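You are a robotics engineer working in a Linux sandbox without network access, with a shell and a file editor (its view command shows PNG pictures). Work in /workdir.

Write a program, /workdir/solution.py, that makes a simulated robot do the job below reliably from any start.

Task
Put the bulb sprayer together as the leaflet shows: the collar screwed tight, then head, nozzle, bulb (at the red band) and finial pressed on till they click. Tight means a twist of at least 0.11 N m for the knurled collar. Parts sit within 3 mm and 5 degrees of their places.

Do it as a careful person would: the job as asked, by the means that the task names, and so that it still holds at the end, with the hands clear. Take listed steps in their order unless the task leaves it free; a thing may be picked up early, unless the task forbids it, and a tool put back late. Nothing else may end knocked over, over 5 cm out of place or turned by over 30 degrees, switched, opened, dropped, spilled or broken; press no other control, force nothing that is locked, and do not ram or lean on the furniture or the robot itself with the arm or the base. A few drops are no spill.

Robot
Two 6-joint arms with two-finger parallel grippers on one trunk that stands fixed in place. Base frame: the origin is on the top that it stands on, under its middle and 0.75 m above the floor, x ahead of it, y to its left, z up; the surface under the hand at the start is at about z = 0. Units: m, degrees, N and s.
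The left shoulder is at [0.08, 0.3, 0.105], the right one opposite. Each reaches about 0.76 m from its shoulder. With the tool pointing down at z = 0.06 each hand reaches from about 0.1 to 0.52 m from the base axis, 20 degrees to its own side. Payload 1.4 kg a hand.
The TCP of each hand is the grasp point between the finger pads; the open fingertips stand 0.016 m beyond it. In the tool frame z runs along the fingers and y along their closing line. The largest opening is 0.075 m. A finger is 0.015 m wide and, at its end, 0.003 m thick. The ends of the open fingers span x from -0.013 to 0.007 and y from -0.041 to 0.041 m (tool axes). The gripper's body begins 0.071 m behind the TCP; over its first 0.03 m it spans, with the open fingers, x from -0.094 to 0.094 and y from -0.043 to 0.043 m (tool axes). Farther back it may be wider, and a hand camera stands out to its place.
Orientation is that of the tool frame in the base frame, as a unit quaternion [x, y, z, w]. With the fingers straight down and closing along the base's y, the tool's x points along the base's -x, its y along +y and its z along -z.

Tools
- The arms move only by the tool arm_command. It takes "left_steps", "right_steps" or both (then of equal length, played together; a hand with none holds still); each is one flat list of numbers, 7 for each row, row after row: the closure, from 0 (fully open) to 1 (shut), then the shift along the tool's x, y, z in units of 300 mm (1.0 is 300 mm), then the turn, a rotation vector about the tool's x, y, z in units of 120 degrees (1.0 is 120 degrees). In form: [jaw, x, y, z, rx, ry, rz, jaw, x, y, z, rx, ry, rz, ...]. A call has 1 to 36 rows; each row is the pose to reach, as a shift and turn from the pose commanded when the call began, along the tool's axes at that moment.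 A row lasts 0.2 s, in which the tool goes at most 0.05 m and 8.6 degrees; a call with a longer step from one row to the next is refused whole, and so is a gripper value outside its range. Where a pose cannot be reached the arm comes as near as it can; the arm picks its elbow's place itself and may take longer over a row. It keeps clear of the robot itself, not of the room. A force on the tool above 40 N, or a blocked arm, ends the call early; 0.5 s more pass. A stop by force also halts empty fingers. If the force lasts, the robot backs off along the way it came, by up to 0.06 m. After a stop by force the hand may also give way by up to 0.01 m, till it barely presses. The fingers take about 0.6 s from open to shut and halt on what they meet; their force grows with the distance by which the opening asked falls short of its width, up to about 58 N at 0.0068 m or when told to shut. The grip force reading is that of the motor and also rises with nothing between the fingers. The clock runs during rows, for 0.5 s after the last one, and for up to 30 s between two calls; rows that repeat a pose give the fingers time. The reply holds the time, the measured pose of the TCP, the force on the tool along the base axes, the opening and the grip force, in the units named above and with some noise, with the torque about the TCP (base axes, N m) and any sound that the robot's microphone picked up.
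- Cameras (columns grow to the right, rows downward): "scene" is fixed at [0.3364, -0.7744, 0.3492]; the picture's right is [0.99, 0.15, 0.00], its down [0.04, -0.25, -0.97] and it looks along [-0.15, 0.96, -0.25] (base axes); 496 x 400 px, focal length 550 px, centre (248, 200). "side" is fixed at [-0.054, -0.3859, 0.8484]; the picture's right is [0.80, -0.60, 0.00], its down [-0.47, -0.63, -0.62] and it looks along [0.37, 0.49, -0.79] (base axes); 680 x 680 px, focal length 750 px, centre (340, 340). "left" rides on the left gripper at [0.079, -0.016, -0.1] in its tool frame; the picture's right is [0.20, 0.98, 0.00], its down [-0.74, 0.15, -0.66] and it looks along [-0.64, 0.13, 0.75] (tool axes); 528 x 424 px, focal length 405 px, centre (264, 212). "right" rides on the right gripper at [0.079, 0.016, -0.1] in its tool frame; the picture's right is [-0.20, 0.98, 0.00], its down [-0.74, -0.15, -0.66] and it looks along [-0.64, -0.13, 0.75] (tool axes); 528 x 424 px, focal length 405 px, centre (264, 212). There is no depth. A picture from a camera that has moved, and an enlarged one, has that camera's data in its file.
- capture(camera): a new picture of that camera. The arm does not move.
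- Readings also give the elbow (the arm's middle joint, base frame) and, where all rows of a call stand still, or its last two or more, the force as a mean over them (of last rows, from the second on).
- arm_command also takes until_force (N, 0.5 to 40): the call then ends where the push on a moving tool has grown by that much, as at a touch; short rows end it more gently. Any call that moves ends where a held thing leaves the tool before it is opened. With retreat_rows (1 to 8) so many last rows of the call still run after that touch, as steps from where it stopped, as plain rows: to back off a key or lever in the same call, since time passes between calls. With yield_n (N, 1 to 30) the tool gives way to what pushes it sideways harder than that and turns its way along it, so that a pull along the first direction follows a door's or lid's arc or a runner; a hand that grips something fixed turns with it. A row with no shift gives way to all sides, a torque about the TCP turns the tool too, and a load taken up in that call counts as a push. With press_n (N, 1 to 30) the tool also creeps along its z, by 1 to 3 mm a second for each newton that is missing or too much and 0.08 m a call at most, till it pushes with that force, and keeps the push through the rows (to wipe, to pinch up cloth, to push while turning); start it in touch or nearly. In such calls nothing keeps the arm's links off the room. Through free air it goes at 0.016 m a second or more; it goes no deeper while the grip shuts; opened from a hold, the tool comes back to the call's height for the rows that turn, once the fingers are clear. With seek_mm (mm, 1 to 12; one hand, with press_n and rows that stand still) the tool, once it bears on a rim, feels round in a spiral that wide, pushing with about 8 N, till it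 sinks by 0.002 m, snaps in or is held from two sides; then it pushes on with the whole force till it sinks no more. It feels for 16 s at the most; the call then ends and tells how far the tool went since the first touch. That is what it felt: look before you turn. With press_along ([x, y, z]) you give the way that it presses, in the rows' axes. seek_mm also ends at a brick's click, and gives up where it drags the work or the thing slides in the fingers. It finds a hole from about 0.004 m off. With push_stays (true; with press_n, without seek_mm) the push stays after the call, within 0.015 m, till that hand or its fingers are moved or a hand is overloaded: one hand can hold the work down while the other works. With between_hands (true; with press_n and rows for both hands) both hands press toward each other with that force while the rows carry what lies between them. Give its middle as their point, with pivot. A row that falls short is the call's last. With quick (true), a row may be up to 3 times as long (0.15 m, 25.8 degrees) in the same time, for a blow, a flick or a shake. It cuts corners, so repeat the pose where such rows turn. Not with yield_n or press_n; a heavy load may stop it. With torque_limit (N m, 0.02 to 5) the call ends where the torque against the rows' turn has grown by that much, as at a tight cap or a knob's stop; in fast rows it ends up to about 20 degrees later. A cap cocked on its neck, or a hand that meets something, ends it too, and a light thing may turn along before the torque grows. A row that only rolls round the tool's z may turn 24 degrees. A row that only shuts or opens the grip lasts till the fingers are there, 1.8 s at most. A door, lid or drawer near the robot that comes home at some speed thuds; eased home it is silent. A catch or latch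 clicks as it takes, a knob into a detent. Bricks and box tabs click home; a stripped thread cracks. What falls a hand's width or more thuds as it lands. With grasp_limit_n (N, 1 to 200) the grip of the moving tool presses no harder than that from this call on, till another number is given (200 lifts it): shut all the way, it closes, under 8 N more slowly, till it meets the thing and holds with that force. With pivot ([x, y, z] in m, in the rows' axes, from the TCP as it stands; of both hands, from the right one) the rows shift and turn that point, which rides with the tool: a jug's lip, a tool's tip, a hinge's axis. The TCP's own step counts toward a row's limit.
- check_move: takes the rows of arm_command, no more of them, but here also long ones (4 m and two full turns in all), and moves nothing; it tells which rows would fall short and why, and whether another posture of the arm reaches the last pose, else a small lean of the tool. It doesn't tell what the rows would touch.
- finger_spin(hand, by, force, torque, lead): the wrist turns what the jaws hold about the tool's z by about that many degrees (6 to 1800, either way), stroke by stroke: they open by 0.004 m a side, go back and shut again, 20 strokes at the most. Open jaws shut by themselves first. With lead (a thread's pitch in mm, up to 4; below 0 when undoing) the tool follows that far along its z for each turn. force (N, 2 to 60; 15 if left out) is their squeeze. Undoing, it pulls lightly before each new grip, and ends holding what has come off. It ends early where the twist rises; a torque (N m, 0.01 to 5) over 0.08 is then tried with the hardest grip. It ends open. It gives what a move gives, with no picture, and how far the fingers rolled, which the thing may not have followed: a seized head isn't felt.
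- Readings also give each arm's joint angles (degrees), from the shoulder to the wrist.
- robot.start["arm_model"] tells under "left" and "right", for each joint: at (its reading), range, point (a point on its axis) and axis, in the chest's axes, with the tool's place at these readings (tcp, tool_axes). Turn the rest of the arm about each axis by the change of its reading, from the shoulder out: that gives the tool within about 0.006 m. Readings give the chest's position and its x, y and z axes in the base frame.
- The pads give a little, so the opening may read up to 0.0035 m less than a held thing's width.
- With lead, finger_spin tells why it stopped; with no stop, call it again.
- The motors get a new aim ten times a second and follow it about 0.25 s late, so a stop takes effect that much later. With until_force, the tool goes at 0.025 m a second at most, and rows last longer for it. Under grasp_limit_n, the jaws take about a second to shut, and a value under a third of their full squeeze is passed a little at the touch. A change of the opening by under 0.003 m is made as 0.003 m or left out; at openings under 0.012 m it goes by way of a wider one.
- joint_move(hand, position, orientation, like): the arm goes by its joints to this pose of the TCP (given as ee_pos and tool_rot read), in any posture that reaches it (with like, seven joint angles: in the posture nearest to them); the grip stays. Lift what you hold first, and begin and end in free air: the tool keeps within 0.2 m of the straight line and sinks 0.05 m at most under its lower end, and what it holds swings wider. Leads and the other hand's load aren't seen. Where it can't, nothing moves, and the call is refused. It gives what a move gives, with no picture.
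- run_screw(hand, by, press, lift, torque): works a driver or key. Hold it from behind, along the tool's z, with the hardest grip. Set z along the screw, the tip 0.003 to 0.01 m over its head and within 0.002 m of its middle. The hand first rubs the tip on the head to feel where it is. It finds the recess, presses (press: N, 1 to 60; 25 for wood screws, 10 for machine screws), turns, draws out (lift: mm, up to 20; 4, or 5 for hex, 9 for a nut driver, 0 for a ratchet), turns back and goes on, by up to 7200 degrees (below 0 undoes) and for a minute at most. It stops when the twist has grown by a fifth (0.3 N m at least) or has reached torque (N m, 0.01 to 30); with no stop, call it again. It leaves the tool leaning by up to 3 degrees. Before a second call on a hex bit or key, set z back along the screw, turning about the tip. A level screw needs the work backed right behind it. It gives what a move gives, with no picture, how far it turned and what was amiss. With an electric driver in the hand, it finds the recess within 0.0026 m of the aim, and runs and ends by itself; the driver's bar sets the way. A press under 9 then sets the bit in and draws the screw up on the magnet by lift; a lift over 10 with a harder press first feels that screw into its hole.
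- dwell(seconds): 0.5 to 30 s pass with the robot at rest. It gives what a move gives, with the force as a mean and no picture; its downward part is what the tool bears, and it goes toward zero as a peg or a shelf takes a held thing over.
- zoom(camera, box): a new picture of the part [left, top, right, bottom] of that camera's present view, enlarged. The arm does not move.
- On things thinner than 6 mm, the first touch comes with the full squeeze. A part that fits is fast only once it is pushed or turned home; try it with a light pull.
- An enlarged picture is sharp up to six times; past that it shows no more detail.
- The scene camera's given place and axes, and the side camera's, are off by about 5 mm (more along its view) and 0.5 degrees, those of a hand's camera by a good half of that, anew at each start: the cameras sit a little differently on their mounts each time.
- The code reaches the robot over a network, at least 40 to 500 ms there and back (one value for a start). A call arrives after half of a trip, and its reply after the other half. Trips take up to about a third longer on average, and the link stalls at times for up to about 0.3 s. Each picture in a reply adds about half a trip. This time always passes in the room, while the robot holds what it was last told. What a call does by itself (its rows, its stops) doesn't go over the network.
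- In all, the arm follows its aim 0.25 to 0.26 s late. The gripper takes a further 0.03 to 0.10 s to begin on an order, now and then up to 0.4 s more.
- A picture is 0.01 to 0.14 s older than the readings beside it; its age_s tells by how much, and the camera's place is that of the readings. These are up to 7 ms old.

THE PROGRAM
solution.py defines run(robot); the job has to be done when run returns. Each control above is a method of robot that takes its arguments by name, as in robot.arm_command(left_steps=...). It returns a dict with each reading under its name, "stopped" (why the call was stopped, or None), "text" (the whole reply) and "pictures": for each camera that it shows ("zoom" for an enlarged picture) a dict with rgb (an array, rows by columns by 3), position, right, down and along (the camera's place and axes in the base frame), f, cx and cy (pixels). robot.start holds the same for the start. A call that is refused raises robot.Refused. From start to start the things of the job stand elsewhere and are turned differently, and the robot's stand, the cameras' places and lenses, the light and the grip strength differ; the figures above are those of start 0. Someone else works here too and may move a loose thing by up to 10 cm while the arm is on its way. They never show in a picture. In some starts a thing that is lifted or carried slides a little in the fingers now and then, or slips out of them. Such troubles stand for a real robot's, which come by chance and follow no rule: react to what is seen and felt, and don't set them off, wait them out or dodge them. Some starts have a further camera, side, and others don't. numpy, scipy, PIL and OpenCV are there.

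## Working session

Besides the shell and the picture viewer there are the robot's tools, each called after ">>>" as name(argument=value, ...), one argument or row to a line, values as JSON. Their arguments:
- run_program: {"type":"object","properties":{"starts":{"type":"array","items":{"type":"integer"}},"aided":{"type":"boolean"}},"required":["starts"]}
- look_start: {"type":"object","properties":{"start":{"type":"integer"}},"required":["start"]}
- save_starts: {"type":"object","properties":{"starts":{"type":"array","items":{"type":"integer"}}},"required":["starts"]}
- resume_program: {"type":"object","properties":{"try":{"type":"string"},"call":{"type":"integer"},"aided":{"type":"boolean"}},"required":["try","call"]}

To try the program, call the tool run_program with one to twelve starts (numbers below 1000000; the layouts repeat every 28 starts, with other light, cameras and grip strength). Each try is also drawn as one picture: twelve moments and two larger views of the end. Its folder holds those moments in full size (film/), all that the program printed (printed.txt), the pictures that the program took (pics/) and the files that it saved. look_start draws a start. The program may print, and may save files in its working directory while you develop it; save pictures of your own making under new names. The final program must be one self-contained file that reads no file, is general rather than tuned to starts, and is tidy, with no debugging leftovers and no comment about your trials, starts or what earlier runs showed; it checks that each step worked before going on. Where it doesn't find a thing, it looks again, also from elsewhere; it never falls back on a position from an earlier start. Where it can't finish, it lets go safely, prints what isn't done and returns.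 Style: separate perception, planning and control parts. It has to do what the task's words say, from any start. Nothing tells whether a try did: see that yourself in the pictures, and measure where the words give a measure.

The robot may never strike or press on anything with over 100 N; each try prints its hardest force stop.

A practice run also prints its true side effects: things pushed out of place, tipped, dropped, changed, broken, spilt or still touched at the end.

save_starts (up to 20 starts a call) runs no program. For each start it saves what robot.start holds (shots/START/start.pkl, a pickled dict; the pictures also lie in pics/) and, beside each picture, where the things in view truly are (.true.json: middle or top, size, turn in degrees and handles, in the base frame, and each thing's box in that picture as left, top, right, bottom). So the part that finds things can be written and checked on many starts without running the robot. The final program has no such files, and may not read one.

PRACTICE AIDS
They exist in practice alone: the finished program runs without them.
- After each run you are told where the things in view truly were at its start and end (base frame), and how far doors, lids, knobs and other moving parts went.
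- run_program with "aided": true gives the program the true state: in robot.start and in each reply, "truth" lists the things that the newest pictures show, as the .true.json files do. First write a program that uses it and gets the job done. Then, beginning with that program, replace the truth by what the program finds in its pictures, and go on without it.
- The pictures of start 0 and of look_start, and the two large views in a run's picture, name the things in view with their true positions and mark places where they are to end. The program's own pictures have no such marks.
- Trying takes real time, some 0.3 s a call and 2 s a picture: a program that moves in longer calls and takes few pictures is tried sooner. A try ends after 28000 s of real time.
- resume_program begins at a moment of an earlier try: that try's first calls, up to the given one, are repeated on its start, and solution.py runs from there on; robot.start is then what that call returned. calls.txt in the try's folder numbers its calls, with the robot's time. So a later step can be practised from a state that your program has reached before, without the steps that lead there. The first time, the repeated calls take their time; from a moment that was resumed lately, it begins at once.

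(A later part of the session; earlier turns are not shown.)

```bash
cd /workdir; ls; wc -l src/*; cat dev/mk.sh; cat dev/x9.py; cat dev/full.py; cat dev/dbg.py
```

```text
__pycache__
dev
pics
runs
shots
solution.py
src
start0
tmp
   189 src/a_head.py
   244 src/b_models.py
   303 src/c_percept.py
   189 src/d_calib.py
   132 src/e_find.py
   571 src/f_plan.py
   183 src/g_control.py
   439 src/h_job.py
  2250 total
#!/bin/bash
# usage: mk.sh [extra files...]  -> solution.py
cd /workdir; cat src/[a-z]_*.py "$@" > solution.py; python3 -m py_compile solution.py && wc -l solution.py
import traceback
def _trace(self,force,offs,commands):
    P('    push %.1f'%force,*['%s %s F%s'%(o[:3]*1000,np.degrees(o[3:]),self.force(h)) for o,(h,c) in zip(offs,commands.items())])
Rig.trace=_trace
Finder.trace=lambda s,n,b,r,v: P('    cand %s %d,%d t%d r%.2f s%.2f c%.2f v%d'%(n,*(b.centre[:2]*1000),angle_between(b.pose[:3,2],Z),r,b.support,b.colour,len(v)))
_find=Finder.find
def find(*a):
    G['verbose']=False
    try: return _find(*a)
    finally: G['verbose']=True
Finder.find=find
def _note(job,what,*a):
    if what=='views': dump_views(a[0],'survey.pkl'); P('board',job.calibration.board*[1000,1000,1],job.calibration.misfit,len(job.calibration.sights)); save(job,'survey')
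    elif what=='locate':
        P('  locate',a[0],'%.2f'%a[1],None if a[2] is None else a[2][:3,3]*1000,len(a[3]))
        if a[3] and len(a[3])!=16: dump_views(a[3][-10:],'views_%s_%d.pkl'%(a[0],G['calls']))
    elif what in('lined','entered'): P(' ',what,end=''); off(job,a[0])
    elif what=='mishap':
        P('MISHAP #%d'%G['calls'],a[0],'|',' < '.join('%s:%d'%(f.name,f.lineno) for f in traceback.extract_tb(a[0].__traceback__)[::-1][:4])); save(job,'mishap%d'%G['calls'])
    else: P(' ',what,*a)
Job.note=_note
def P(*a,**k):
    with open('log.txt','a') as f: print(*a,file=f,**k)
_take=Job.take
def take(job,n,p):
    P('take',n,p.hand,'lean %.0f'%np.degrees(np.arctan2(np.hypot(*p.grasp[:2,2])*np.sign(p.grasp[2,0]),-p.grasp[2,2])),'LAY' if p.lay is not None else '','#%d'%G['calls']); _take(job,n,p)
Job.take=take
_persist=Job.persist
def persist(job,step,*a):
    _persist(job,step,*a); save(job,step.__name__+''.join(a[1:])); P('   cpu %.0f'%time.process_time())
Job.persist=persist
_run=run

_pair=fit_pair
def fit_pair(views,bodies,others,hinge):
    names={id(s):n for n,s in SHAPES.items()}; pack=lambda L:[(names[id(s)],T) for s,T in L]
    pickle.dump(dict(views=[dict(rgb=v.rgb,f=v.f,middle=v.middle,pose=v.pose,grippers=v.grippers,balls=v.balls,state=v.state.__dict__) for v in views],
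        bodies=[dict(b.__dict__,members=pack(b.members)) for b in bodies],others=pack(others),hinge=hinge),open('pair%03d.pkl'%G['calls'],'wb'))
    G['verbose']=False; n=G['n']; vb=views[1].pose
    try: out=_pair(views,bodies,others,hinge)
    finally: G['verbose']=True
    P('  pair%03d x%d'%(G['calls'],G['n']-n),*['%s d%s a%.1f s%.2f c%.2f;'%(_name(b),twist_between(p.pose,b.pose,b.centre)[:3]*1000,np.degrees(norm(twist_between(p.pose,b.pose,b.centre)[3:])),b.support,b.colour) for b,p in zip(out,bodies)],'view',twist_between(vb,views[1].pose,bodies[0].centre)[:3]*1000)
    cv2.imwrite('pair%03d.jpg'%G['calls'],np.hstack([_draw(v,out,others) for v in views])[:,:,::-1]); return out
_jaws=Rig.jaws
def jaws(r,h,gap,**k):
    _jaws(r,h,gap,**k)
    if gap==0: P('  shut',h,'%.1f'%(r.gap(h)*1000),'#%d'%G['calls'])
Rig.jaws=jaws
def run(robot):
    watchdog(2400)
    try: _run(Spy(robot))
    except Exception: P(traceback.format_exc()); print('CRASH',traceback.format_exc().splitlines()[-1])


# ---------------- dev hooks
import os,pickle,time,glob
np.set_printoptions(precision=1,suppress=True,linewidth=200)
G=dict(n=0,calls=0,truth={},job=None,verbose=True,t0=time.time())
def P(*a):
    with open('log.txt','a') as f: print(*a,file=f)
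import threading
def watchdog(seconds):
    def bark():
        print('WATCHDOG',flush=True); import faulthandler,sys; faulthandler.dump_traceback(file=sys.stdout); os._exit(3)
    if G.get('dog'): G['dog'].cancel()
    G['dog']=threading.Timer(seconds,bark); G['dog'].daemon=True; G['dog'].start()
watchdog(420)
def _draw(view,bodies,others=()):
    im=view.rgb.copy(); solids=[s for b in bodies for s in b.solids()]+list(others)
    for b,c in zip(bodies,[(0,255,0),(0,255,255),(255,0,255)]):
        for u in Outline(view,b,solids,160).pixels: cv2.circle(im,tuple(int(x) for x in np.rint(u*16)),13,c,-1,cv2.LINE_AA,4)
    return im
def _name(b): return [n for n,s in SHAPES.items() if s is b.members[0][0]][0]
_fit=fit_bodies
def fit_bodies(views,bodies,others=(),*a,**k):
    before=[b.pose for b in bodies]; vb=[v.pose for v in views]
    _fit(views,bodies,others,*a,**k); G['n']+=1
    if not G['verbose']: return
    P('  fit%03d'%G['n'],*['%s d%s a%.1f s%.2f c%.2f;'%(_name(b),twist_between(p,b.pose,b.centre)[:3]*1000,np.degrees(norm(twist_between(p,b.pose,b.centre)[3:])),b.support,b.colour) for b,p in zip(bodies,before)],
      'views',*[twist_between(p,v.pose,bodies[0].centre)[:3]*1000 for p,v in zip(vb[1:],views[1:])])
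    cv2.imwrite('fit%03d_%s.jpg'%(G['n'],_name(bodies[0])),np.hstack([_draw(v,bodies,others) for v in views[:4]])[:,:,::-1])
class Spy:
    def __init__(s,robot): s._r=robot; s.start=robot.start; s.Refused=robot.Refused; s._note(robot.start)
    def _note(s,r):
        for t in r.get('truth') or []: G['truth'][t['name'].split()[-1]]=t
    def __getattr__(s,name):
        def f(**k):
            G['calls']+=1
            try: r=getattr(s._r,name)(**k)
            except s._r.Refused as e: P('REFUSED',name,e); G['calls']-=1; raise
            s._note(r)
            if name not in('zoom','capture'):
                extra=[l[:90] if 'changed by as much' in l else l for l in r['text'].split('\n') if l and not l.startswith(('left_','right_','time_s','chest','left joints','right joints','stops so far'))]
                opts={a:b for a,b in k.items() if not a.endswith('_steps') and a not in('position','orientation','press_along')}
                if (opts and opts!={'until_force':9}) or extra or r['stopped']:
                    hs=[k['hand']] if 'hand' in k else [h for h in HANDS if h+'_steps' in k]
                    P('   #%d %.0fs'%(G['calls'],r['time_s']),name,opts,*['%s F%s T%s gap%.1f'%(h[0],np.array(r[h+'_ft_force']),r[h+'_ft_torque'],r[h+'_finger_gap']*1000) for h in hs],'STOP' if r['stopped'] else '',' | '.join(extra)[:400])
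            return r
        return f
def truth_rel(*names):
    T=G['truth']; f=np.array(T['flacon']['centre'])-Z*0.039
    P('  TRUTH flacon',f*1000,T['flacon']['yaw'],T['flacon']['tilt'],*['%s %s y%s t%s;'%(n,(np.array(T[n]['centre'])-f)*1000,T[n]['yaw'],T[n]['tilt']) for n in names if n in T])
def from_truth(job):
    T=G['truth']; sc=job.scene; B=sc.board; tb=T['board']; M=B@inverse(pose([*tb['centre'][:2],BOARD_TOP],turn(Z,tb['yaw']+90)))
    sc.poses['tube']=B@pose(np.array([45,220,63])*MM); sc.poses['nozzle']=B@pose(np.array([-45,-228,14])*MM,axes(Y,Z)); sc.poses['bulb']=B@pose(np.array([65,-142.5,20])*MM,axes(-Y,Z))
    for n in ['flacon','ring','collar','head','finial']:
        S=SHAPES[n]; c=apply(M,T[n]['centre']); t=T[n]['tilt']; best=(-1,None)
        W=[v for v in job.views if v.shows(v.project(c),25)]
        for R in [turn(Z,a)@turn(X,t)@turn(Z,f) for a in (range(0,360,10) if t%180 else [0]) for f in ((0,180) if n=='head' else (0,))]:
            b=Body([(S,np.eye(4))],pose(c-R@S.centre,R),information(3*MM,5 if t%180 else 0.1),reach=4*MM)
            s=np.sum([colour_match(v,b,[]) for v in W[:4]],0); s=s[1]/max(s[0],1)
            if s>best[0]: best=(s,b)
        b=best[1]; first=[v.pose for v in W]
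        if t%180: fit_bodies(W[:4],[b])
        for v,p in zip(W,first): v.pose=p
        sc.poses[n]=shifted(b.pose,-Z*Room(sc,'left').ground(apply(b.pose,S.hull)).min())
def save(job,tag):
    st=dict(cal=job.calibration.__dict__,scene=job.scene.__dict__,closure=job.rig.closure,ways=job.rig.ways,calls=G['calls'],n=G['n'],truth=G['truth'],
            lens={h:job.planner.lenses[h] for h in HANDS},extra=G.get('extra'),job={k:v for k,v in job.__dict__.items() if k in('doubted','widths','station','turned')})
    pickle.dump(st,open('ck_%s.pkl'%tag,'wb')); P('== checkpoint',tag,'call',G['calls'],'real %.0fs'%(time.time()-G['t0']))
def restore(robot,path):
    st=pickle.load(open(path,'rb')); robot.start=dict(robot.start,pictures=st['lens']); job=Job(robot)
    job.calibration.__dict__.update(st['cal']); job.scene.__dict__.update(st['scene']); job.rig.closure=st['closure']; job.rig.ways=st['ways']
    G.update(calls=st['calls'],n=st['n'],extra=st.get('extra')); G['truth']=dict(st['truth'],**G['truth']); job.__dict__.update(st.get('job',{})); job.rig.update(); return job
def dump_views(views,name):
    pickle.dump([dict(rgb=v.rgb,f=v.f,middle=v.middle,pose=v.pose,grippers=v.grippers,balls=v.balls,state=v.state.__dict__) for v in views],open(name,'wb'))
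_steer=Rig.steer
def steer(self,hand,goal,point,axis,*a):
    offs=[]; f=self.follow
    def follow(h,t,**k):
        r=f(h,t,**k); o=twist_between(goal,self.tool(hand),point)[:3]*1000; offs.append('%.1f/%.1f'%(norm(np.cross(o,axis)),o@axis)); return r
    self.follow=follow
    try: _steer(self,hand,goal,point,axis,*a)
    finally: del self.follow
    P('  steer',*offs)
Rig.steer=steer
def off(job,n): P('  off',n,job.scene.short_of_seat(n)*1000,'angle %.1f'%angle_between(job.scene.poses[n][:3,2],job.scene.seat(n)[:3,2]))
```

```bash
cd /workdir; cat src/f_plan.py
```

```text
# ======================================================================================
# Planning
# ======================================================================================

class Scene:
    """Where things are believed to be. The flacon carries the parts that are on it."""

    def __init__(self):
        self.board = None
        self.poses = {}
        self.fitted = []
        self.held = {}
        self.hands = {}

    def members(self, name):
        return [(SHAPES[name], np.eye(4))] + [(SHAPES[part], SEATS[part]) for part in self.fitted if name == "flacon"]

    def solids(self, skip=()):
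        return [(shape, T @ place) for name, T in self.poses.items() if name not in skip for shape, place in self.members(name)]

    def load(self, hand):
        """The solids that a hand carries, in its tool frame."""
        name, T = self.held.get(hand, (None, None))
        return [(shape, T @ place) for shape, place in self.members(name)] if name else []

    def holder(self, name):
        return next((hand for hand, (held, _) in self.held.items() if held == name), None)

    def seat(self, name):
        return self.poses["flacon"] @ SEATS[name]

    def short_of_seat(self, name):
        return apply(inverse(self.seat(name)), self.poses[name][:3, 3])

    def slant(self, name):
        return angle_between(self.poses[name][:3, 2], self.seat(name)[:3, 2])

    def skewed(self, name, degrees):
        """A part's pose after a turn on the table about the place where it is gripped."""
        T = self.poses[name]
        return twisted(T, np.r_[0, 0, 0, Z * np.radians(degrees)], apply(T, Z * GRIPS[name][0].height))

    def aimed(self, hand, name, short):
        """The tool pose that has a held part in line with its seat and `short` of it."""
        T, seat = self.poses[name], self.seat(name)
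        return pose(apply(seat, Z * short), turn_between(T[:3, 2], seat[:3, 2]) @ T[:3, :3]) @ inverse(self.held[hand][1])

    def stand_flacon(self, front=None):
        F = self.poses["flacon"]
        self.poses["flacon"] = pose([*F[:2, 3], BOARD_TOP], axes(Z, F[:3, 0] if front is None else front))

    def mount(self, name):
        """Counts a part to the sprayer. The head gives it its front."""
        T = self.poses.pop(name)
        self.fitted.append(name)
        self.stand_flacon(T[:3, 0] if name == "head" else None)

    def put(self, hand, tool, gap):
        self.hands[hand] = tool, gap
        if hand in self.held:
            name, in_hand = self.held[hand]
            self.poses[name] = tool @ in_hand

    def mating(self, hand, name):
        """A held part and the flacon as bodies to fit, about the place where they meet."""
        mouth = apply(self.seat(name), Z * (0 if name == "tube" else TRAVEL[name]))
        in_jaws = information([2.5 * MM, 0.6 * MM, 2.5 * MM], [0.8, 4, 0.8], self.hands[hand][0][:3, :3])
        F = self.poses["flacon"]
        F = F if self.holder("flacon") else pose(F[:3, 3], axes(Z, F[:3, 0]))
        return [Body(self.members(name), self.poses[name], in_jaws, 4 * MM, mouth, 0.09 if name == "tube" else 0.045),
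                Body(self.members("flacon"), F, information([3 * MM, 3 * MM, 1.5 * MM], [0.5, 0.5, 3]), 5 * MM, mouth, 0.026)]

    def block(self, eye, hand, tool):
        """Tells a hand's camera what of the robot may stand in its way."""
        eye.grippers = [(tool, self.hands[hand][1]), self.hands[OTHER[hand]]]
        eye.balls = np.vstack([covering_balls(hand, tool)[ARM_BALLS[hand][0] < 4], covering_balls(OTHER[hand], self.hands[OTHER[hand]][0]), MAST])
        return eye


def covering_balls(hand, tool):
    return balls(ball_centres(hand, chain(hand, np.nan_to_num(solve_joints(hand, tool)))), ARM_BALLS[hand][2])


class Room:
    """What one arm has to keep clear of. `other` is the other hand's pose and gap, if it counts."""

    NEAR, LEEWAY = 0.035, 7 * MM
    EASEL_FOOT, EASEL_LEAN = 0.012, 26.0
    UNSEEN_BOARD = pose([0.25, 0, BOARD_TOP])

    def __init__(self, scene, hand, other=None, skip=(), floor=0.0):
        self.hand, self.floor = hand, floor
        self.board = self.UNSEEN_BOARD if scene.board is None else scene.board
        carried = [scene.held[hand][0]] if hand in scene.held else []
        groups = [balls(apply(T, shape.skin[:, :3])) for shape, T in scene.solids([*skip, *carried])]
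        groups += [balls(apply(self.board, points)) for points in FIXTURES] + [MAST]
        self.groups = [(self._bound(group), group, 0) for group in groups]
        if other is not None:
            arm = covering_balls(OTHER[hand], other[0]) + np.outer(ARM_MARGINS, [0, 0, 0, 1])
            gripper = balls(apply(other[0], gripper_points(round(other[1], 3), 6 * MM)), 1 * MM)
            self.groups += [(self._bound(group), group, ARM_MARGINS) for group in (arm, gripper)]

    @staticmethod
    def _bound(group):
        middle = group[:, :3].mean(0)
        return balls([middle], (norm(group[:, :3] - middle) + group[:, 3]).max())

    def ground(self, points):
        """Distance of points from the table, the board and the leaflet's easel behind it."""
        local = (points - self.board[:3, 3]) @ self.board[:3, :3]
        lean = np.radians(self.EASEL_LEAN)
        easel = (BOARD_HALF[0] + self.EASEL_FOOT - local[..., 0]) * np.cos(lean) + points[..., 2] * np.sin(lean)
        return np.minimum(np.minimum(points[..., 2] - self.floor, easel), box_distance(local, [*-BOARD_HALF, -1], [*BOARD_HALF, 0]))

    def clearance(self, tools, gap, load=()):
        """For each tool pose, how near the arm and its load come to anything."""
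        tools = np.reshape(tools, (-1, 4, 4))
        links, _, radii = ARM_BALLS[self.hand]
        centres = ball_centres(self.hand, chain(self.hand, np.nan_to_num(solve_joints(self.hand, tools))))
        outline = np.vstack([gripper_points(round(gap, 3), 0.04)] + [apply(T, shape.hull) for shape, T in load])
        least = np.minimum(self.ground(outline @ tools[:, :3, :3].transpose(0, 2, 1) + tools[:, None, :3, 3]).min(1),
                           (self.ground(centres) + self.floor - radii)[:, links > 0].min(1))

        def from_hand(rows, points):
            local = (points - tools[rows, None, :3, 3]) @ tools[rows, :3, :3]
            return np.min([gripper_distance(local, gap)] + [shape.distance((local - T[:3, 3]) @ T[:3, :3]) for shape, T in load], axis=0)

        def from_arm(rows, things, extra):
            apart = cdist(centres[rows].reshape(-1, 3), things[:, :3]).reshape(-1, len(radii), len(things))
            return (np.minimum((apart - (radii + extra)[:, None])[:, links > 0].min(1), from_hand(rows, things[:, :3])) - things[:, 3]).min(1)

        every, own = np.arange(len(tools)), links < 3
        from_self = np.minimum(from_hand(every, centres[:, own]), norm(centres[:, own] - centres[:, -1:]) - radii[-1]) - radii[own]
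        least = np.minimum(least, from_self.min(1) + self.LEEWAY)
        for bound, things, extra in self.groups:
            rows = every[from_arm(every, bound, extra) < np.minimum(least, self.NEAR)]
            if len(rows):
                least[rows] = np.minimum(least[rows], from_arm(rows, things, extra))
        return np.minimum(least, self.NEAR)


@dataclass
class Grip:
    """A place to pinch a part: its height along the part's axis, the width there and the angles (about the
    axis) at which the jaws may close. `leans` are the least, best and most angles between the tool and the
    axis with which the part can be put on; above 0 the camera is on the side of the part's top."""
    height: float
    width: float
    leans: tuple = ()
    spins: tuple = tuple(range(0, 360, 15))


GRIPS = {"flacon": [Grip(72 * MM, 19.4 * MM), Grip(76 * MM, 27.4 * MM)],
         "ring": [Grip(6 * MM, 33 * MM, (-30, 0, 30))],
         "tube": [Grip(12 * MM, 9.2 * MM, (-40, 0, 40))],
         "collar": [Grip(9 * MM, 27.4 * MM, (0, 0, 0))],
         "head": [Grip(CROSS_HEIGHT, 2 * CROSS_HALF, (-80, 55, 80), (90, 270)), Grip(7 * MM, 18 * MM)],
         "nozzle": [Grip(22 * MM, 13 * MM, (-115, -90, -65)), Grip(24.5 * MM, 13 * MM, (-115, -90, -65))],
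         "bulb": [Grip(21 * MM, 12.4 * MM, (65, 90, 115))],
         "finial": [Grip(13.2 * MM, 17 * MM, (-80, 55, 80))]}
# Where the other hand holds the sprayer against a sideways push: in line with it, on the head's far side.
BRACES = {"nozzle": (SEATS["bulb"], Grip(3.5 * MM, 15 * MM)), "bulb": (SEATS["nozzle"], Grip(17 * MM, 13 * MM))}
PAD_DEPTHS = np.array([4, 8, 10, 11.5, 13.2]) * MM
JAW_ROOM, STANDOFF, HOVER = 6 * MM, 0.04, 8 * MM
FRONT, FRONT_TOLERANCE, REGRASP_COST = 195.0, 20.0, 3.0


def turn_to_front(T):
    """The turn that brings a head's red end round to face the robot, where both hands can work on it."""
    return (FRONT - np.degrees(np.arctan2(T[..., 1, 0], T[..., 0, 0])) + 180) % 360 - 180


class Grasps:
    """All the ways to hold a thing, as tool poses in its frame. Ways of one kind differ only by a turn about its axis."""

    def __init__(self, grips, members):
        skin = np.vstack([apply(T, shape.hull) for shape, T in members])
        self.tools, self.kind, self.width, self.cost, self.final = [], [], [], [], []
        for k, (grip, lean, depth) in enumerate(itertools.product(grips, np.arange(-175, 181, 5), PAD_DEPTHS)):
            R = turn(Z, grip.spins) @ turn(Y, lean) @ DOWN
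            tools = pose(Z * grip.height - R[:, :, 2] * depth, R)
            tools = tools[gripper_distance((skin - tools[:, None, :3, 3]) @ R, grip.width + 1.5 * MM).min(1) > 0]
            final = bool(grip.leans) and grip.leans[0] <= lean <= grip.leans[2]
            off_best = min(abs(lean - grip.leans[1]), abs(lean + grip.leans[1]) + 15) if final else 0
            for values, value in ((self.kind, k), (self.width, grip.width), (self.final, final),
                                  (self.cost, off_best / 25 + (depth / PAD_DEPTHS[-1]) ** 2 + 0.3 * grips.index(grip))):
                values += [value] * len(tools)
            self.tools += list(tools)
        self.tools, self.kind, self.width, self.cost, self.final = map(np.array, (self.tools, self.kind, self.width, self.cost, self.final))

    def by_kind(self, costs):
        """For each way, the least cost among the ways of its kind."""
        least = np.full(self.kind.max() + 1, np.inf)
        np.minimum.at(least, self.kind, costs)
        return least[self.kind]


@dataclass
class Pick:
    """A hand, its pose in the part's frame and the width between its jaws; where to lay the part, if it can't go on
    from that grasp; and by how much the jaws will turn the part on the table as they close."""
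    hand: str
    grasp: np.ndarray
    width: float
    lay: np.ndarray = None
    from_above: bool = True
    skew: float = 0.0


class Planner:
    """Chooses grasps, viewpoints and routes. It works with true poses and moves nothing."""

    def __init__(self, scene, calibration, lenses):
        self.scene, self.calibration, self.lenses = scene, calibration, lenses
        self.random = np.random.default_rng(1)
        self._grasps = {}

    def margin(self, hand, tools):
        return joint_margin(self.calibration.rough_joints(hand, tools))

    def room(self, hand, **options):
        return Room(self.scene, hand, self.scene.hands[OTHER[hand]], **options)

    def _alone(self, hand, **options):
        """An arm's room when the other one is parked."""
        return Room(self.scene, hand, (self.parking(OTHER[hand]), FULL_GAP), **options)

    # ---- routes

    def _within_reach(self, hand, tools):
        """The poses, bent where need be to keep off the joints' stops."""
        read = self.calibration.rough_joints(hand, tools)
        return forward(hand, np.nan_to_num(solve_joints(hand, tools) - read + np.clip(read, JOINT_LOW + 3, JOINT_HIGH - 3)))

    @staticmethod
    def _sweep(hand, a, b):
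        """Joint angles from a (left out) to b, a row's length apart."""
        rough = forward(hand, np.linspace(a, b, 9))
        steps = norm(np.diff(rough[:, :3, 3], axis=0)), Rotation.from_matrix(inverse(rough[:-1, :3, :3]) @ rough[1:, :3, :3]).magnitude()
        return np.linspace(a, b, int(8 * max(steps[0].max() / 0.025, np.degrees(steps[1].max()) / 7)) + 2)[1:]

    def _search(self, hand, starts, goals, free_part):
        """Grows a tree of joint angles from each end till the two meet. Returns the corners of the way, or None."""
        trees = [[[q] for q in starts], [[q] for q in goals]]

        def grow(tree, target):
            way = min(tree, key=lambda way: norm((way[-1] - target) * [1, 1, 0.8, 0.5, 0.4, 0.25]))
            line = self._sweep(hand, way[-1], target)
            count = free_part(line)
            if count:
                tree.append(way + [line[count - 1]])
            return count == len(line)

        for k in range(160):
            tree, other = trees[k % 2], trees[1 - k % 2]
            target = tree[self.random.integers(len(tree))][-1] + self.random.normal(size=6) * [25, 20, 20, 30, 30, 40]
            grow(tree, np.clip(target, np.maximum(JOINT_LOW, [-100, -60, 30, -90, 0, -120]) + 8, JOINT_HIGH - 8))
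            if grow(other, tree[-1][-1]):
                corners = trees[0][-1] + trees[1][-1][-2::-1]
                short = [0]
                while short[-1] < len(corners) - 1:
                    lines = ((j, self._sweep(hand, corners[short[-1]], corners[j])) for j in range(len(corners) - 1, short[-1] + 1, -1))
                    short.append(next((j for j, line in lines if free_part(line) == len(line)), short[-1] + 1))
                return [corners[j] for j in short]
        return None

    def route(self, hand, goal, gap, floor=0.0, margin=0.012):
        """Tool poses that lead clear of everything from where a hand is to a goal; None if there is no such way."""
        room, load, start = self.room(hand, floor=floor), self.scene.load(hand), self.scene.hands[hand][0]
        ends = room.clearance([start, goal], gap, load)
        if ends[1] < min(0, ends[0]) or self.margin(hand, goal) < 0:
            return None

        def exits(T, clear):
            found, back = [T[None]], -T[:3, 2]
            for shift in (0.03 * Z, 0.06 * Z, 0.11 * Z, 0.035 * back, 0.07 * back, -0.05 * X):
                line = line_between(T, shifted(T, shift), 0.015)
                if np.isfinite(solve_joints(hand, line)).all():
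                    line = self._within_reach(hand, line)
                    if room.clearance(line, gap, load).min() > min(clear, 3 * MM) - 0.5 * MM:
                        found.append(np.vstack([T[None], line]))
            return [(solve_joints(hand, line[-1]), line) for line in found]

        def free_part(joints):
            tools = forward(hand, joints)
            wanted = [c - 0.5 * MM + 0.3 * norm(tools[:, :3, 3] - T[:3, 3]) for c, T in zip(ends, (start, goal))]
            return np.argmin(np.r_[room.clearance(tools, gap, load) > np.minimum(np.minimum(*wanted), margin), False])

        outs, ins = exits(start, ends[0]), exits(goal, ends[1])
< truncated lines 292-340 >
...chosen.append(tools[best])
            wanted *= 1 - 0.7 * worth[best]
            worth[best] = 0
        ordered = [self.scene.hands[hand][0]]
        while chosen:
            ordered.append(chosen.pop(np.argmin([np.abs(solve_joints(hand, T) - solve_joints(hand, ordered[-1])).max() for T in chosen])))
        return ordered[1:]

    def viewpoints(self, hand, point, rate, others, count):
        """Tool poses, clear of the poses that the other hand will take, from which a hand's camera has a
        point in its picture. They are the best by `rate` (of the view's direction) and by nearness."""
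        tools = self._lookouts(hand, np.tile(point, (6000, 1)), (0.15, 0.36), (10, 55))
        tools = tools[solve_joints(hand, tools)[:, 0] < 68]
        rays = point - (tools @ self.calibration.mount[hand])[:, :3, 3]
        swing = np.abs(solve_joints(hand, tools) - solve_joints(hand, self.scene.hands[hand][0])).max(1)
        tools = tools[np.argsort(-rate(unit(rays)) * (1 - 0.6 * norm(rays) - swing / 1500))]
        rooms, found = [Room(self.scene, hand, other) for other in others], []
        for first in range(0, len(tools), 150):
            some = tools[first:first + 150]
            for room in rooms:
                some = some[room.clearance(some, FULL_GAP) > 0.022] if len(some) else some
            found += list(some)
            if len(found) >= count:
                break
        return found[:count]

    def watching(self, hand, name):
        """A seating for a held part, and poses from which the other hand's camera best helps to line it up."""
        seat, gap, options, tried = self.scene.seat(name), self.scene.hands[hand][1] + 2 * JAW_ROOM, [], []
        for seated, cost in zip(*self.seatings(hand, name)):
            if len(options) == 3 or options and cost > min(option[0] for option in options):
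                break
            if any(angle_between(seated[:3, 1], T[:3, 1]) < 35 for T in tried):
                continue
            tried.append(seated)
            near, hover = (shifted(seated, seat[:3, 2] * (TRAVEL[name] + way)) for way in (2 * MM, HOVER))
            ahead = self.imagining(hand, near)
            bodies, own = ahead.scene.mating(hand, name), ahead.eye(hand, near)
            own.slack = FIRM
            ray = unit(bodies[0].centre - own.pose[:3, 3])
            tools = self.viewpoints(OTHER[hand], bodies[0].centre, lambda rays: ramp(norm(np.cross(rays, ray)), -0.1, 0.6),
                                    [(hover, gap), (seated, gap)], 40)
            doubts = np.array([doubt([own, ahead.eye(OTHER[hand], tool)], bodies, seat[:3, 2]) for tool in tools])
            if tools:
                options.append((cost + doubts.min() / (0.1 * MM), seated, [tools[k] for k in np.argsort(doubts)[:5]]))
        if not options:
            raise Failed(f"the {OTHER[hand]} hand has no view of the {name}'s seat")
        return min(options, key=lambda option: option[0])[1:]

    def imagining(self, hand, tool):
        """A planner for the scene with a hand, and what it holds, at another pose."""
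        other, scene = copy.copy(self), copy.copy(self.scene)
        other.scene, scene.hands, scene.poses = scene, dict(scene.hands), dict(scene.poses)
        scene.put(hand, tool, scene.hands[hand][1])
        return other

    # ---- grasps

    def grasps(self, name):
        key = name, len(self.scene.members(name))
        if key not in self._grasps:
            self._grasps[key] = Grasps(GRIPS[name], self.scene.members(name))
        return self._grasps[key]

    def costs(self, room, tools, widths, way, use=True, shut=True):
        """What it costs a hand to come to each tool pose from `way` off it, or to leave it so; infinite where it can't."""
        costs = np.full(len(tools), np.inf)
        rows = np.flatnonzero(np.broadcast_to(use, len(tools)))
        stops = np.array([shifted(tools, way * share)[rows] for share in (0, 0.5, 1)])
        margins = self.margin(room.hand, stops.reshape(-1, 4, 4)).reshape(3, -1).min(0) if len(rows) else np.zeros(0)
        for width in np.unique(widths):
            pick = (margins > 3) & (np.broadcast_to(widths, len(tools))[rows] == width)
            clear = np.full(len(rows), room.NEAR)
            for stop, least in zip(stops, (0, 1 * MM, 3 * MM)):
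                if pick.any():
                    clear[pick] = np.minimum(clear[pick], room.clearance(stop[pick], width + 2 * JAW_ROOM) - least)
                    pick &= clear > 0
            if shut and pick.any():
                pick[pick] = room.clearance(stops[0][pick], width) > 0.2 * MM
            costs[rows[pick]] = 2 * ramp(clear[pick], 2.5 * MM, 0) + ramp(clear[pick], 15 * MM, 0) + 2 * ramp(margins[pick], 15, 3) ** 2
        return costs

    def _at_rest(self, hand, name, T, use=True):
        """Cost of each way to take a resting part, or to lay it down so."""
        grasps = self.grasps(name)
        tools = T @ grasps.tools
        level, steep = np.abs(tools[:, 2, 1]), -tools[:, 2, 2]
        in_stand = name == "tube" and T[2, 2] > 0.9
        way = T[:3, 2] * (TRAVEL[name] + HOVER) if in_stand else Z * STANDOFF
        use = use & (level < 0.14 + (level[steep > 0.6].min() if (steep > 0.6).any() else 0)) & (steep > 0.55)
        return self.costs(self._alone(hand, skip=[name]), tools, grasps.width, way, use) + 4 * level + 1 - steep

    def _on_seat(self, hand, name):
        """Cost of putting a part on with each way to hold it."""
        grasps, seat = self.grasps(name), self.scene.seat(name)
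        room, way = Room(self.scene, hand, skip=[name]), seat[:3, 2] * (TRAVEL[name] + HOVER)
        yaws = range(0, 180, 15) if name == "head" else [0]
        return grasps.by_kind(np.min([self.costs(room, seat @ pose(0 * Z, turn(Z, yaw)) @ grasps.tools, grasps.width, way, grasps.final) for yaw in yaws], axis=0))

    def seatings(self, hand, name):
        """The tool poses in which a hand can have the part that it holds on its seat, and their costs."""
        seat, in_hand = self.scene.seat(name), self.scene.held[hand][1]
        tools = seat @ pose(0 * Z, turn(Z, np.arange(0, 360, 10))) @ inverse(in_hand)
        costs = self.costs(Room(self.scene, hand), tools, self.scene.hands[hand][1], seat[:3, 2] * (TRAVEL[name] + HOVER))
        costs += np.nan_to_num(np.abs(solve_joints(hand, tools)[:, 5])) / 200
        if name == "head":
            costs += 0.8 * (turn_to_front(tools @ in_hand) ** 2 > FRONT_TOLERANCE ** 2)
        if np.isinf(costs.min()):
            raise Failed(f"the {name} can't be put on as it is held")
        order = np.argsort(costs)[:np.isfinite(costs).sum()]
        return tools[order], costs[order]

    def bracing(self, hand, name):
        """A seating for a part that goes in from the side, and a grasp for the other hand that takes the push and sees the seat."""
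        other, (frame, grip), scene = OTHER[hand], BRACES[name], self.scene
        if ("brace", name) not in self._grasps:
            self._grasps["brace", name] = Grasps([grip], [(shape, inverse(frame) @ T) for shape, T in scene.members("flacon")[-2:]])
        grasps, way = self._grasps["brace", name], scene.seat(name)[:3, 2]
        tools = scene.poses["flacon"] @ frame @ grasps.tools
        alone = self.costs(Room(scene, other, skip=[name]), tools, grasps.width, -tools[:, :3, 2] * STANDOFF, tools[:, 2, 2] < -0.2, False) + grasps.cost
        rows, gap, pairs = np.argsort(alone)[:min(np.isfinite(alone).sum(), 500)], scene.hands[hand][1] + 2 * JAW_ROOM, []
        for seated, cost in zip(*self.seatings(hand, name)):
            clear = np.min([Room(Scene(), other, (shifted(seated, way * short), gap)).clearance(tools[rows], grip.width)
                            for short in (-3 * MM, TRAVEL[name] + HOVER)], axis=0) if len(rows) else np.zeros(0)
            total = cost + alone[rows] + 4 * ramp(clear, 15 * MM, 0) + 2 * (np.abs(tools[rows, :3, 2] @ way)) ** 2
            pairs += [(total[k], seated, rows[k]) for k in np.argsort(total)[:30:4] if clear[k] > 3 * MM]
        best = (np.inf, None, None)
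        for total, seated, k in sorted(pairs, key=lambda pair: pair[0])[:30]:
            ahead = self.imagining(hand, shifted(seated, way * (TRAVEL[name] + 2 * MM)))
            ahead.scene.put(other, tools[k], grip.width)
            eyes = [ahead.eye(h, ahead.scene.hands[h][0]) for h in (hand, other)]
            eyes[0].slack = FIRM
            best = min(best, (total + doubt(eyes, ahead.scene.mating(hand, name), way) / (0.1 * MM), seated, k), key=lambda option: option[0])
        if best[1] is None:
            raise Failed(f"no way to hold the sprayer against the {name}")
        return best[1], Pick(other, frame @ grasps.tools[best[2]], grip.width, from_above=False)

    def stroke(self, hand, height, width, yaws):
        """The longest run of upright tool poses about the flacon's axis, through some of these yaws, that a hand can follow."""
        T = self.scene.poses["flacon"]
        tools = pose(apply(T, Z * height), turn(Z, yaws) @ DOWN)
        fine = (self.margin(hand, tools) > 6) & (Room(self.scene, hand, skip=["flacon"]).clearance(tools, width + 2 * JAW_ROOM) > 5 * MM)
        fine[1:] &= np.abs(np.diff(solve_joints(hand, tools)[:, 5])) < 30
        runs = [list(run) for good, run in itertools.groupby(range(len(tools)), lambda k: fine[k]) if good]
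        return tools[max(runs, key=len, default=[])]

    def swivel(self, hand, goal):
        """Poses that turn an upright hand on the spot to a goal, the way round that its wrist can go."""
        start = self.scene.hands[hand][0]
        swing = solve_joints(hand, goal) - solve_joints(hand, start)
        yaw = SIDE[hand] * (swing[5] - swing[0])
        steps = np.linspace(yaw, 0, 2 + int(abs(yaw) / 7.5))
        return pose(goal[:3, 3], turn(Z, -steps) @ goal[:3, :3])

    def free_spots(self, name, wish, count, needed):
        """Places on the mat for a part, near a wished-for one and clear of other things by about `needed`."""
        grid = np.stack(np.meshgrid(np.arange(-0.08, 0.041, 0.01), np.arange(-0.22, 0.221, 0.01), [0]), -1).reshape(-1, 3)
        spots = apply(self.scene.board, grid)
        things = np.vstack([apply(T, shape.hull) for shape, T in self.scene.solids([name])] + [apply(self.scene.board, p) for p in FIXTURES])
        free = (cdist(spots[:, :2], things[:, :2]) - 0.3 * things[:, 2]).min(1) - SHAPES[name].radius * 0.7
        cost, found = norm(spots[:, :2] - wish[:2]) + 2 * np.maximum(needed - free, 0) + (free < 0), []
        for _ in range(count):
            found.append(spots[np.argmin(cost)])
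            cost += norm(spots - found[-1]) < 0.06
        return found

    def move(self, name, goals, hands=HANDS):
        """The best grasp with which one hand can shift a part to one of the goals."""
        grasps, best = self.grasps(name), (np.inf, None)
        for hand in hands:
            takes = self._at_rest(hand, name, self.scene.poses[name]) + grasps.cost
            for extra, goal in goals:
                costs = takes + extra + self._at_rest(hand, name, goal, np.isfinite(takes))
                k = np.argmin(costs)
                if costs[k] < best[0]:
                    best = costs[k], Pick(hand, grasps.tools[k], grasps.width[k], goal)
        if best[1] is None:
            raise Failed(f"no way to move the {name}")
        return best[1]

    def laying(self, hand):
        """A pose on the mat in which a hand can lay down what it holds."""
        name, in_hand = self.scene.held[hand]
        tilt, spins = REST_TILTS[name][0], (0, 180) if name == "head" else range(0, 360, 20)
        spots = self.free_spots(name, np.array([0.24, 0.1 * SIDE[hand]]), 2, 0.03)
        ways = [(tilt, yaw, spin) for yaw in (range(0, 360, 20) if tilt else [0]) for spin in spins]
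        ways += [(other, yaw, spin) for other in REST_TILTS[name][1:2] for yaw in range(0, 360, 40) for spin in spins]
        poses = np.array([resting(name, spot, *way) for spot in spots for way in ways])
        tools = poses @ inverse(in_hand)
        costs = self.costs(self._alone(hand, floor=-2 * MM), tools, self.scene.hands[hand][1], Z * STANDOFF, tools[:, 2, 2] < -0.1)
        if np.isinf(costs.min()):
            raise Failed(f"no place to lay the {name} down")
        return poses[np.argmin(costs + 4 * np.abs(tools[:, 2, 1]) + tools[:, 2, 2] + np.array([way[0] != tilt for way in ways] * len(spots)))]

    def _takes(self, name):
        """For each hand, the cost of each way to take a part. Where there is no room to take it square on, it is taken askew."""
        for skew in (0, 20, -20, 35, -35, 50, -50):
            takes = {hand: self._at_rest(hand, name, self.scene.skewed(name, skew)) for hand in HANDS}
            if min(costs.min() for costs in takes.values()) < np.inf:
                return takes, skew
        raise Failed(f"no way to take the {name}")

    def fetch(self, name):
        """The grasp with which to take a part: one that also puts it on, or else the first of a few that lay it down anew."""
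        grasps, (takes, skew) = self.grasps(name), self._takes(name)
        ahead = {hand: self._on_seat(hand, name) + grasps.cost for hand in HANDS}
        lays, rests, best = dict.fromkeys(HANDS, np.full(len(grasps.kind), -1)), None, (np.inf, None)
        for regrasps in range(4):
            for hand in HANDS:
                k = np.argmin(takes[hand] + ahead[hand])
                if takes[hand][k] + ahead[hand][k] < best[0]:
                    best = takes[hand][k] + ahead[hand][k], (hand, k, lays[hand][k])
            if best[0] < REGRASP_COST * (regrasps + 2):
                break
            rests = rests or self._rests(name)
            onward = np.array([min((costs[hand] + ahead[hand]).min() for hand in HANDS) for _, costs in rests]) + REGRASP_COST
            for hand in HANDS:
                table = np.array([grasps.by_kind(costs[hand]) for _, costs in rests]) + onward[:, None] + grasps.cost
                lays[hand], ahead[hand] = np.where(table.min(0) < ahead[hand], table.argmin(0), lays[hand]), np.minimum(table.min(0), ahead[hand])
        if best[1] is None:
            raise Failed(f"no way to bring the {name} to its seat")
        hand, k, lay = best[1]
        return Pick(hand, grasps.tools[k], grasps.width[k], rests[lay][0] if lay >= 0 else None, skew=skew)

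    def _rests(self, name):
        """Poses in which a part could be laid on the mat, each with the cost of the ways to hold it there."""
        spots = [spot for side in (1, -1) for spot in self.free_spots(name, np.array([0.24, 0.1 * side]), 1, 0.03)]
        tilt = REST_TILTS[name][0]
        poses = [resting(name, spot, tilt, yaw) for spot in spots for yaw in (range(0, 360, 30) if tilt else [0])]
        if name in ("ring", "collar"):
            poses += [resting(name, spot, 90, yaw) for spot in spots for yaw in range(0, 360, 45)]
        return [(T, {hand: self._at_rest(hand, name, T) for hand in HANDS}) for T in poses]
```

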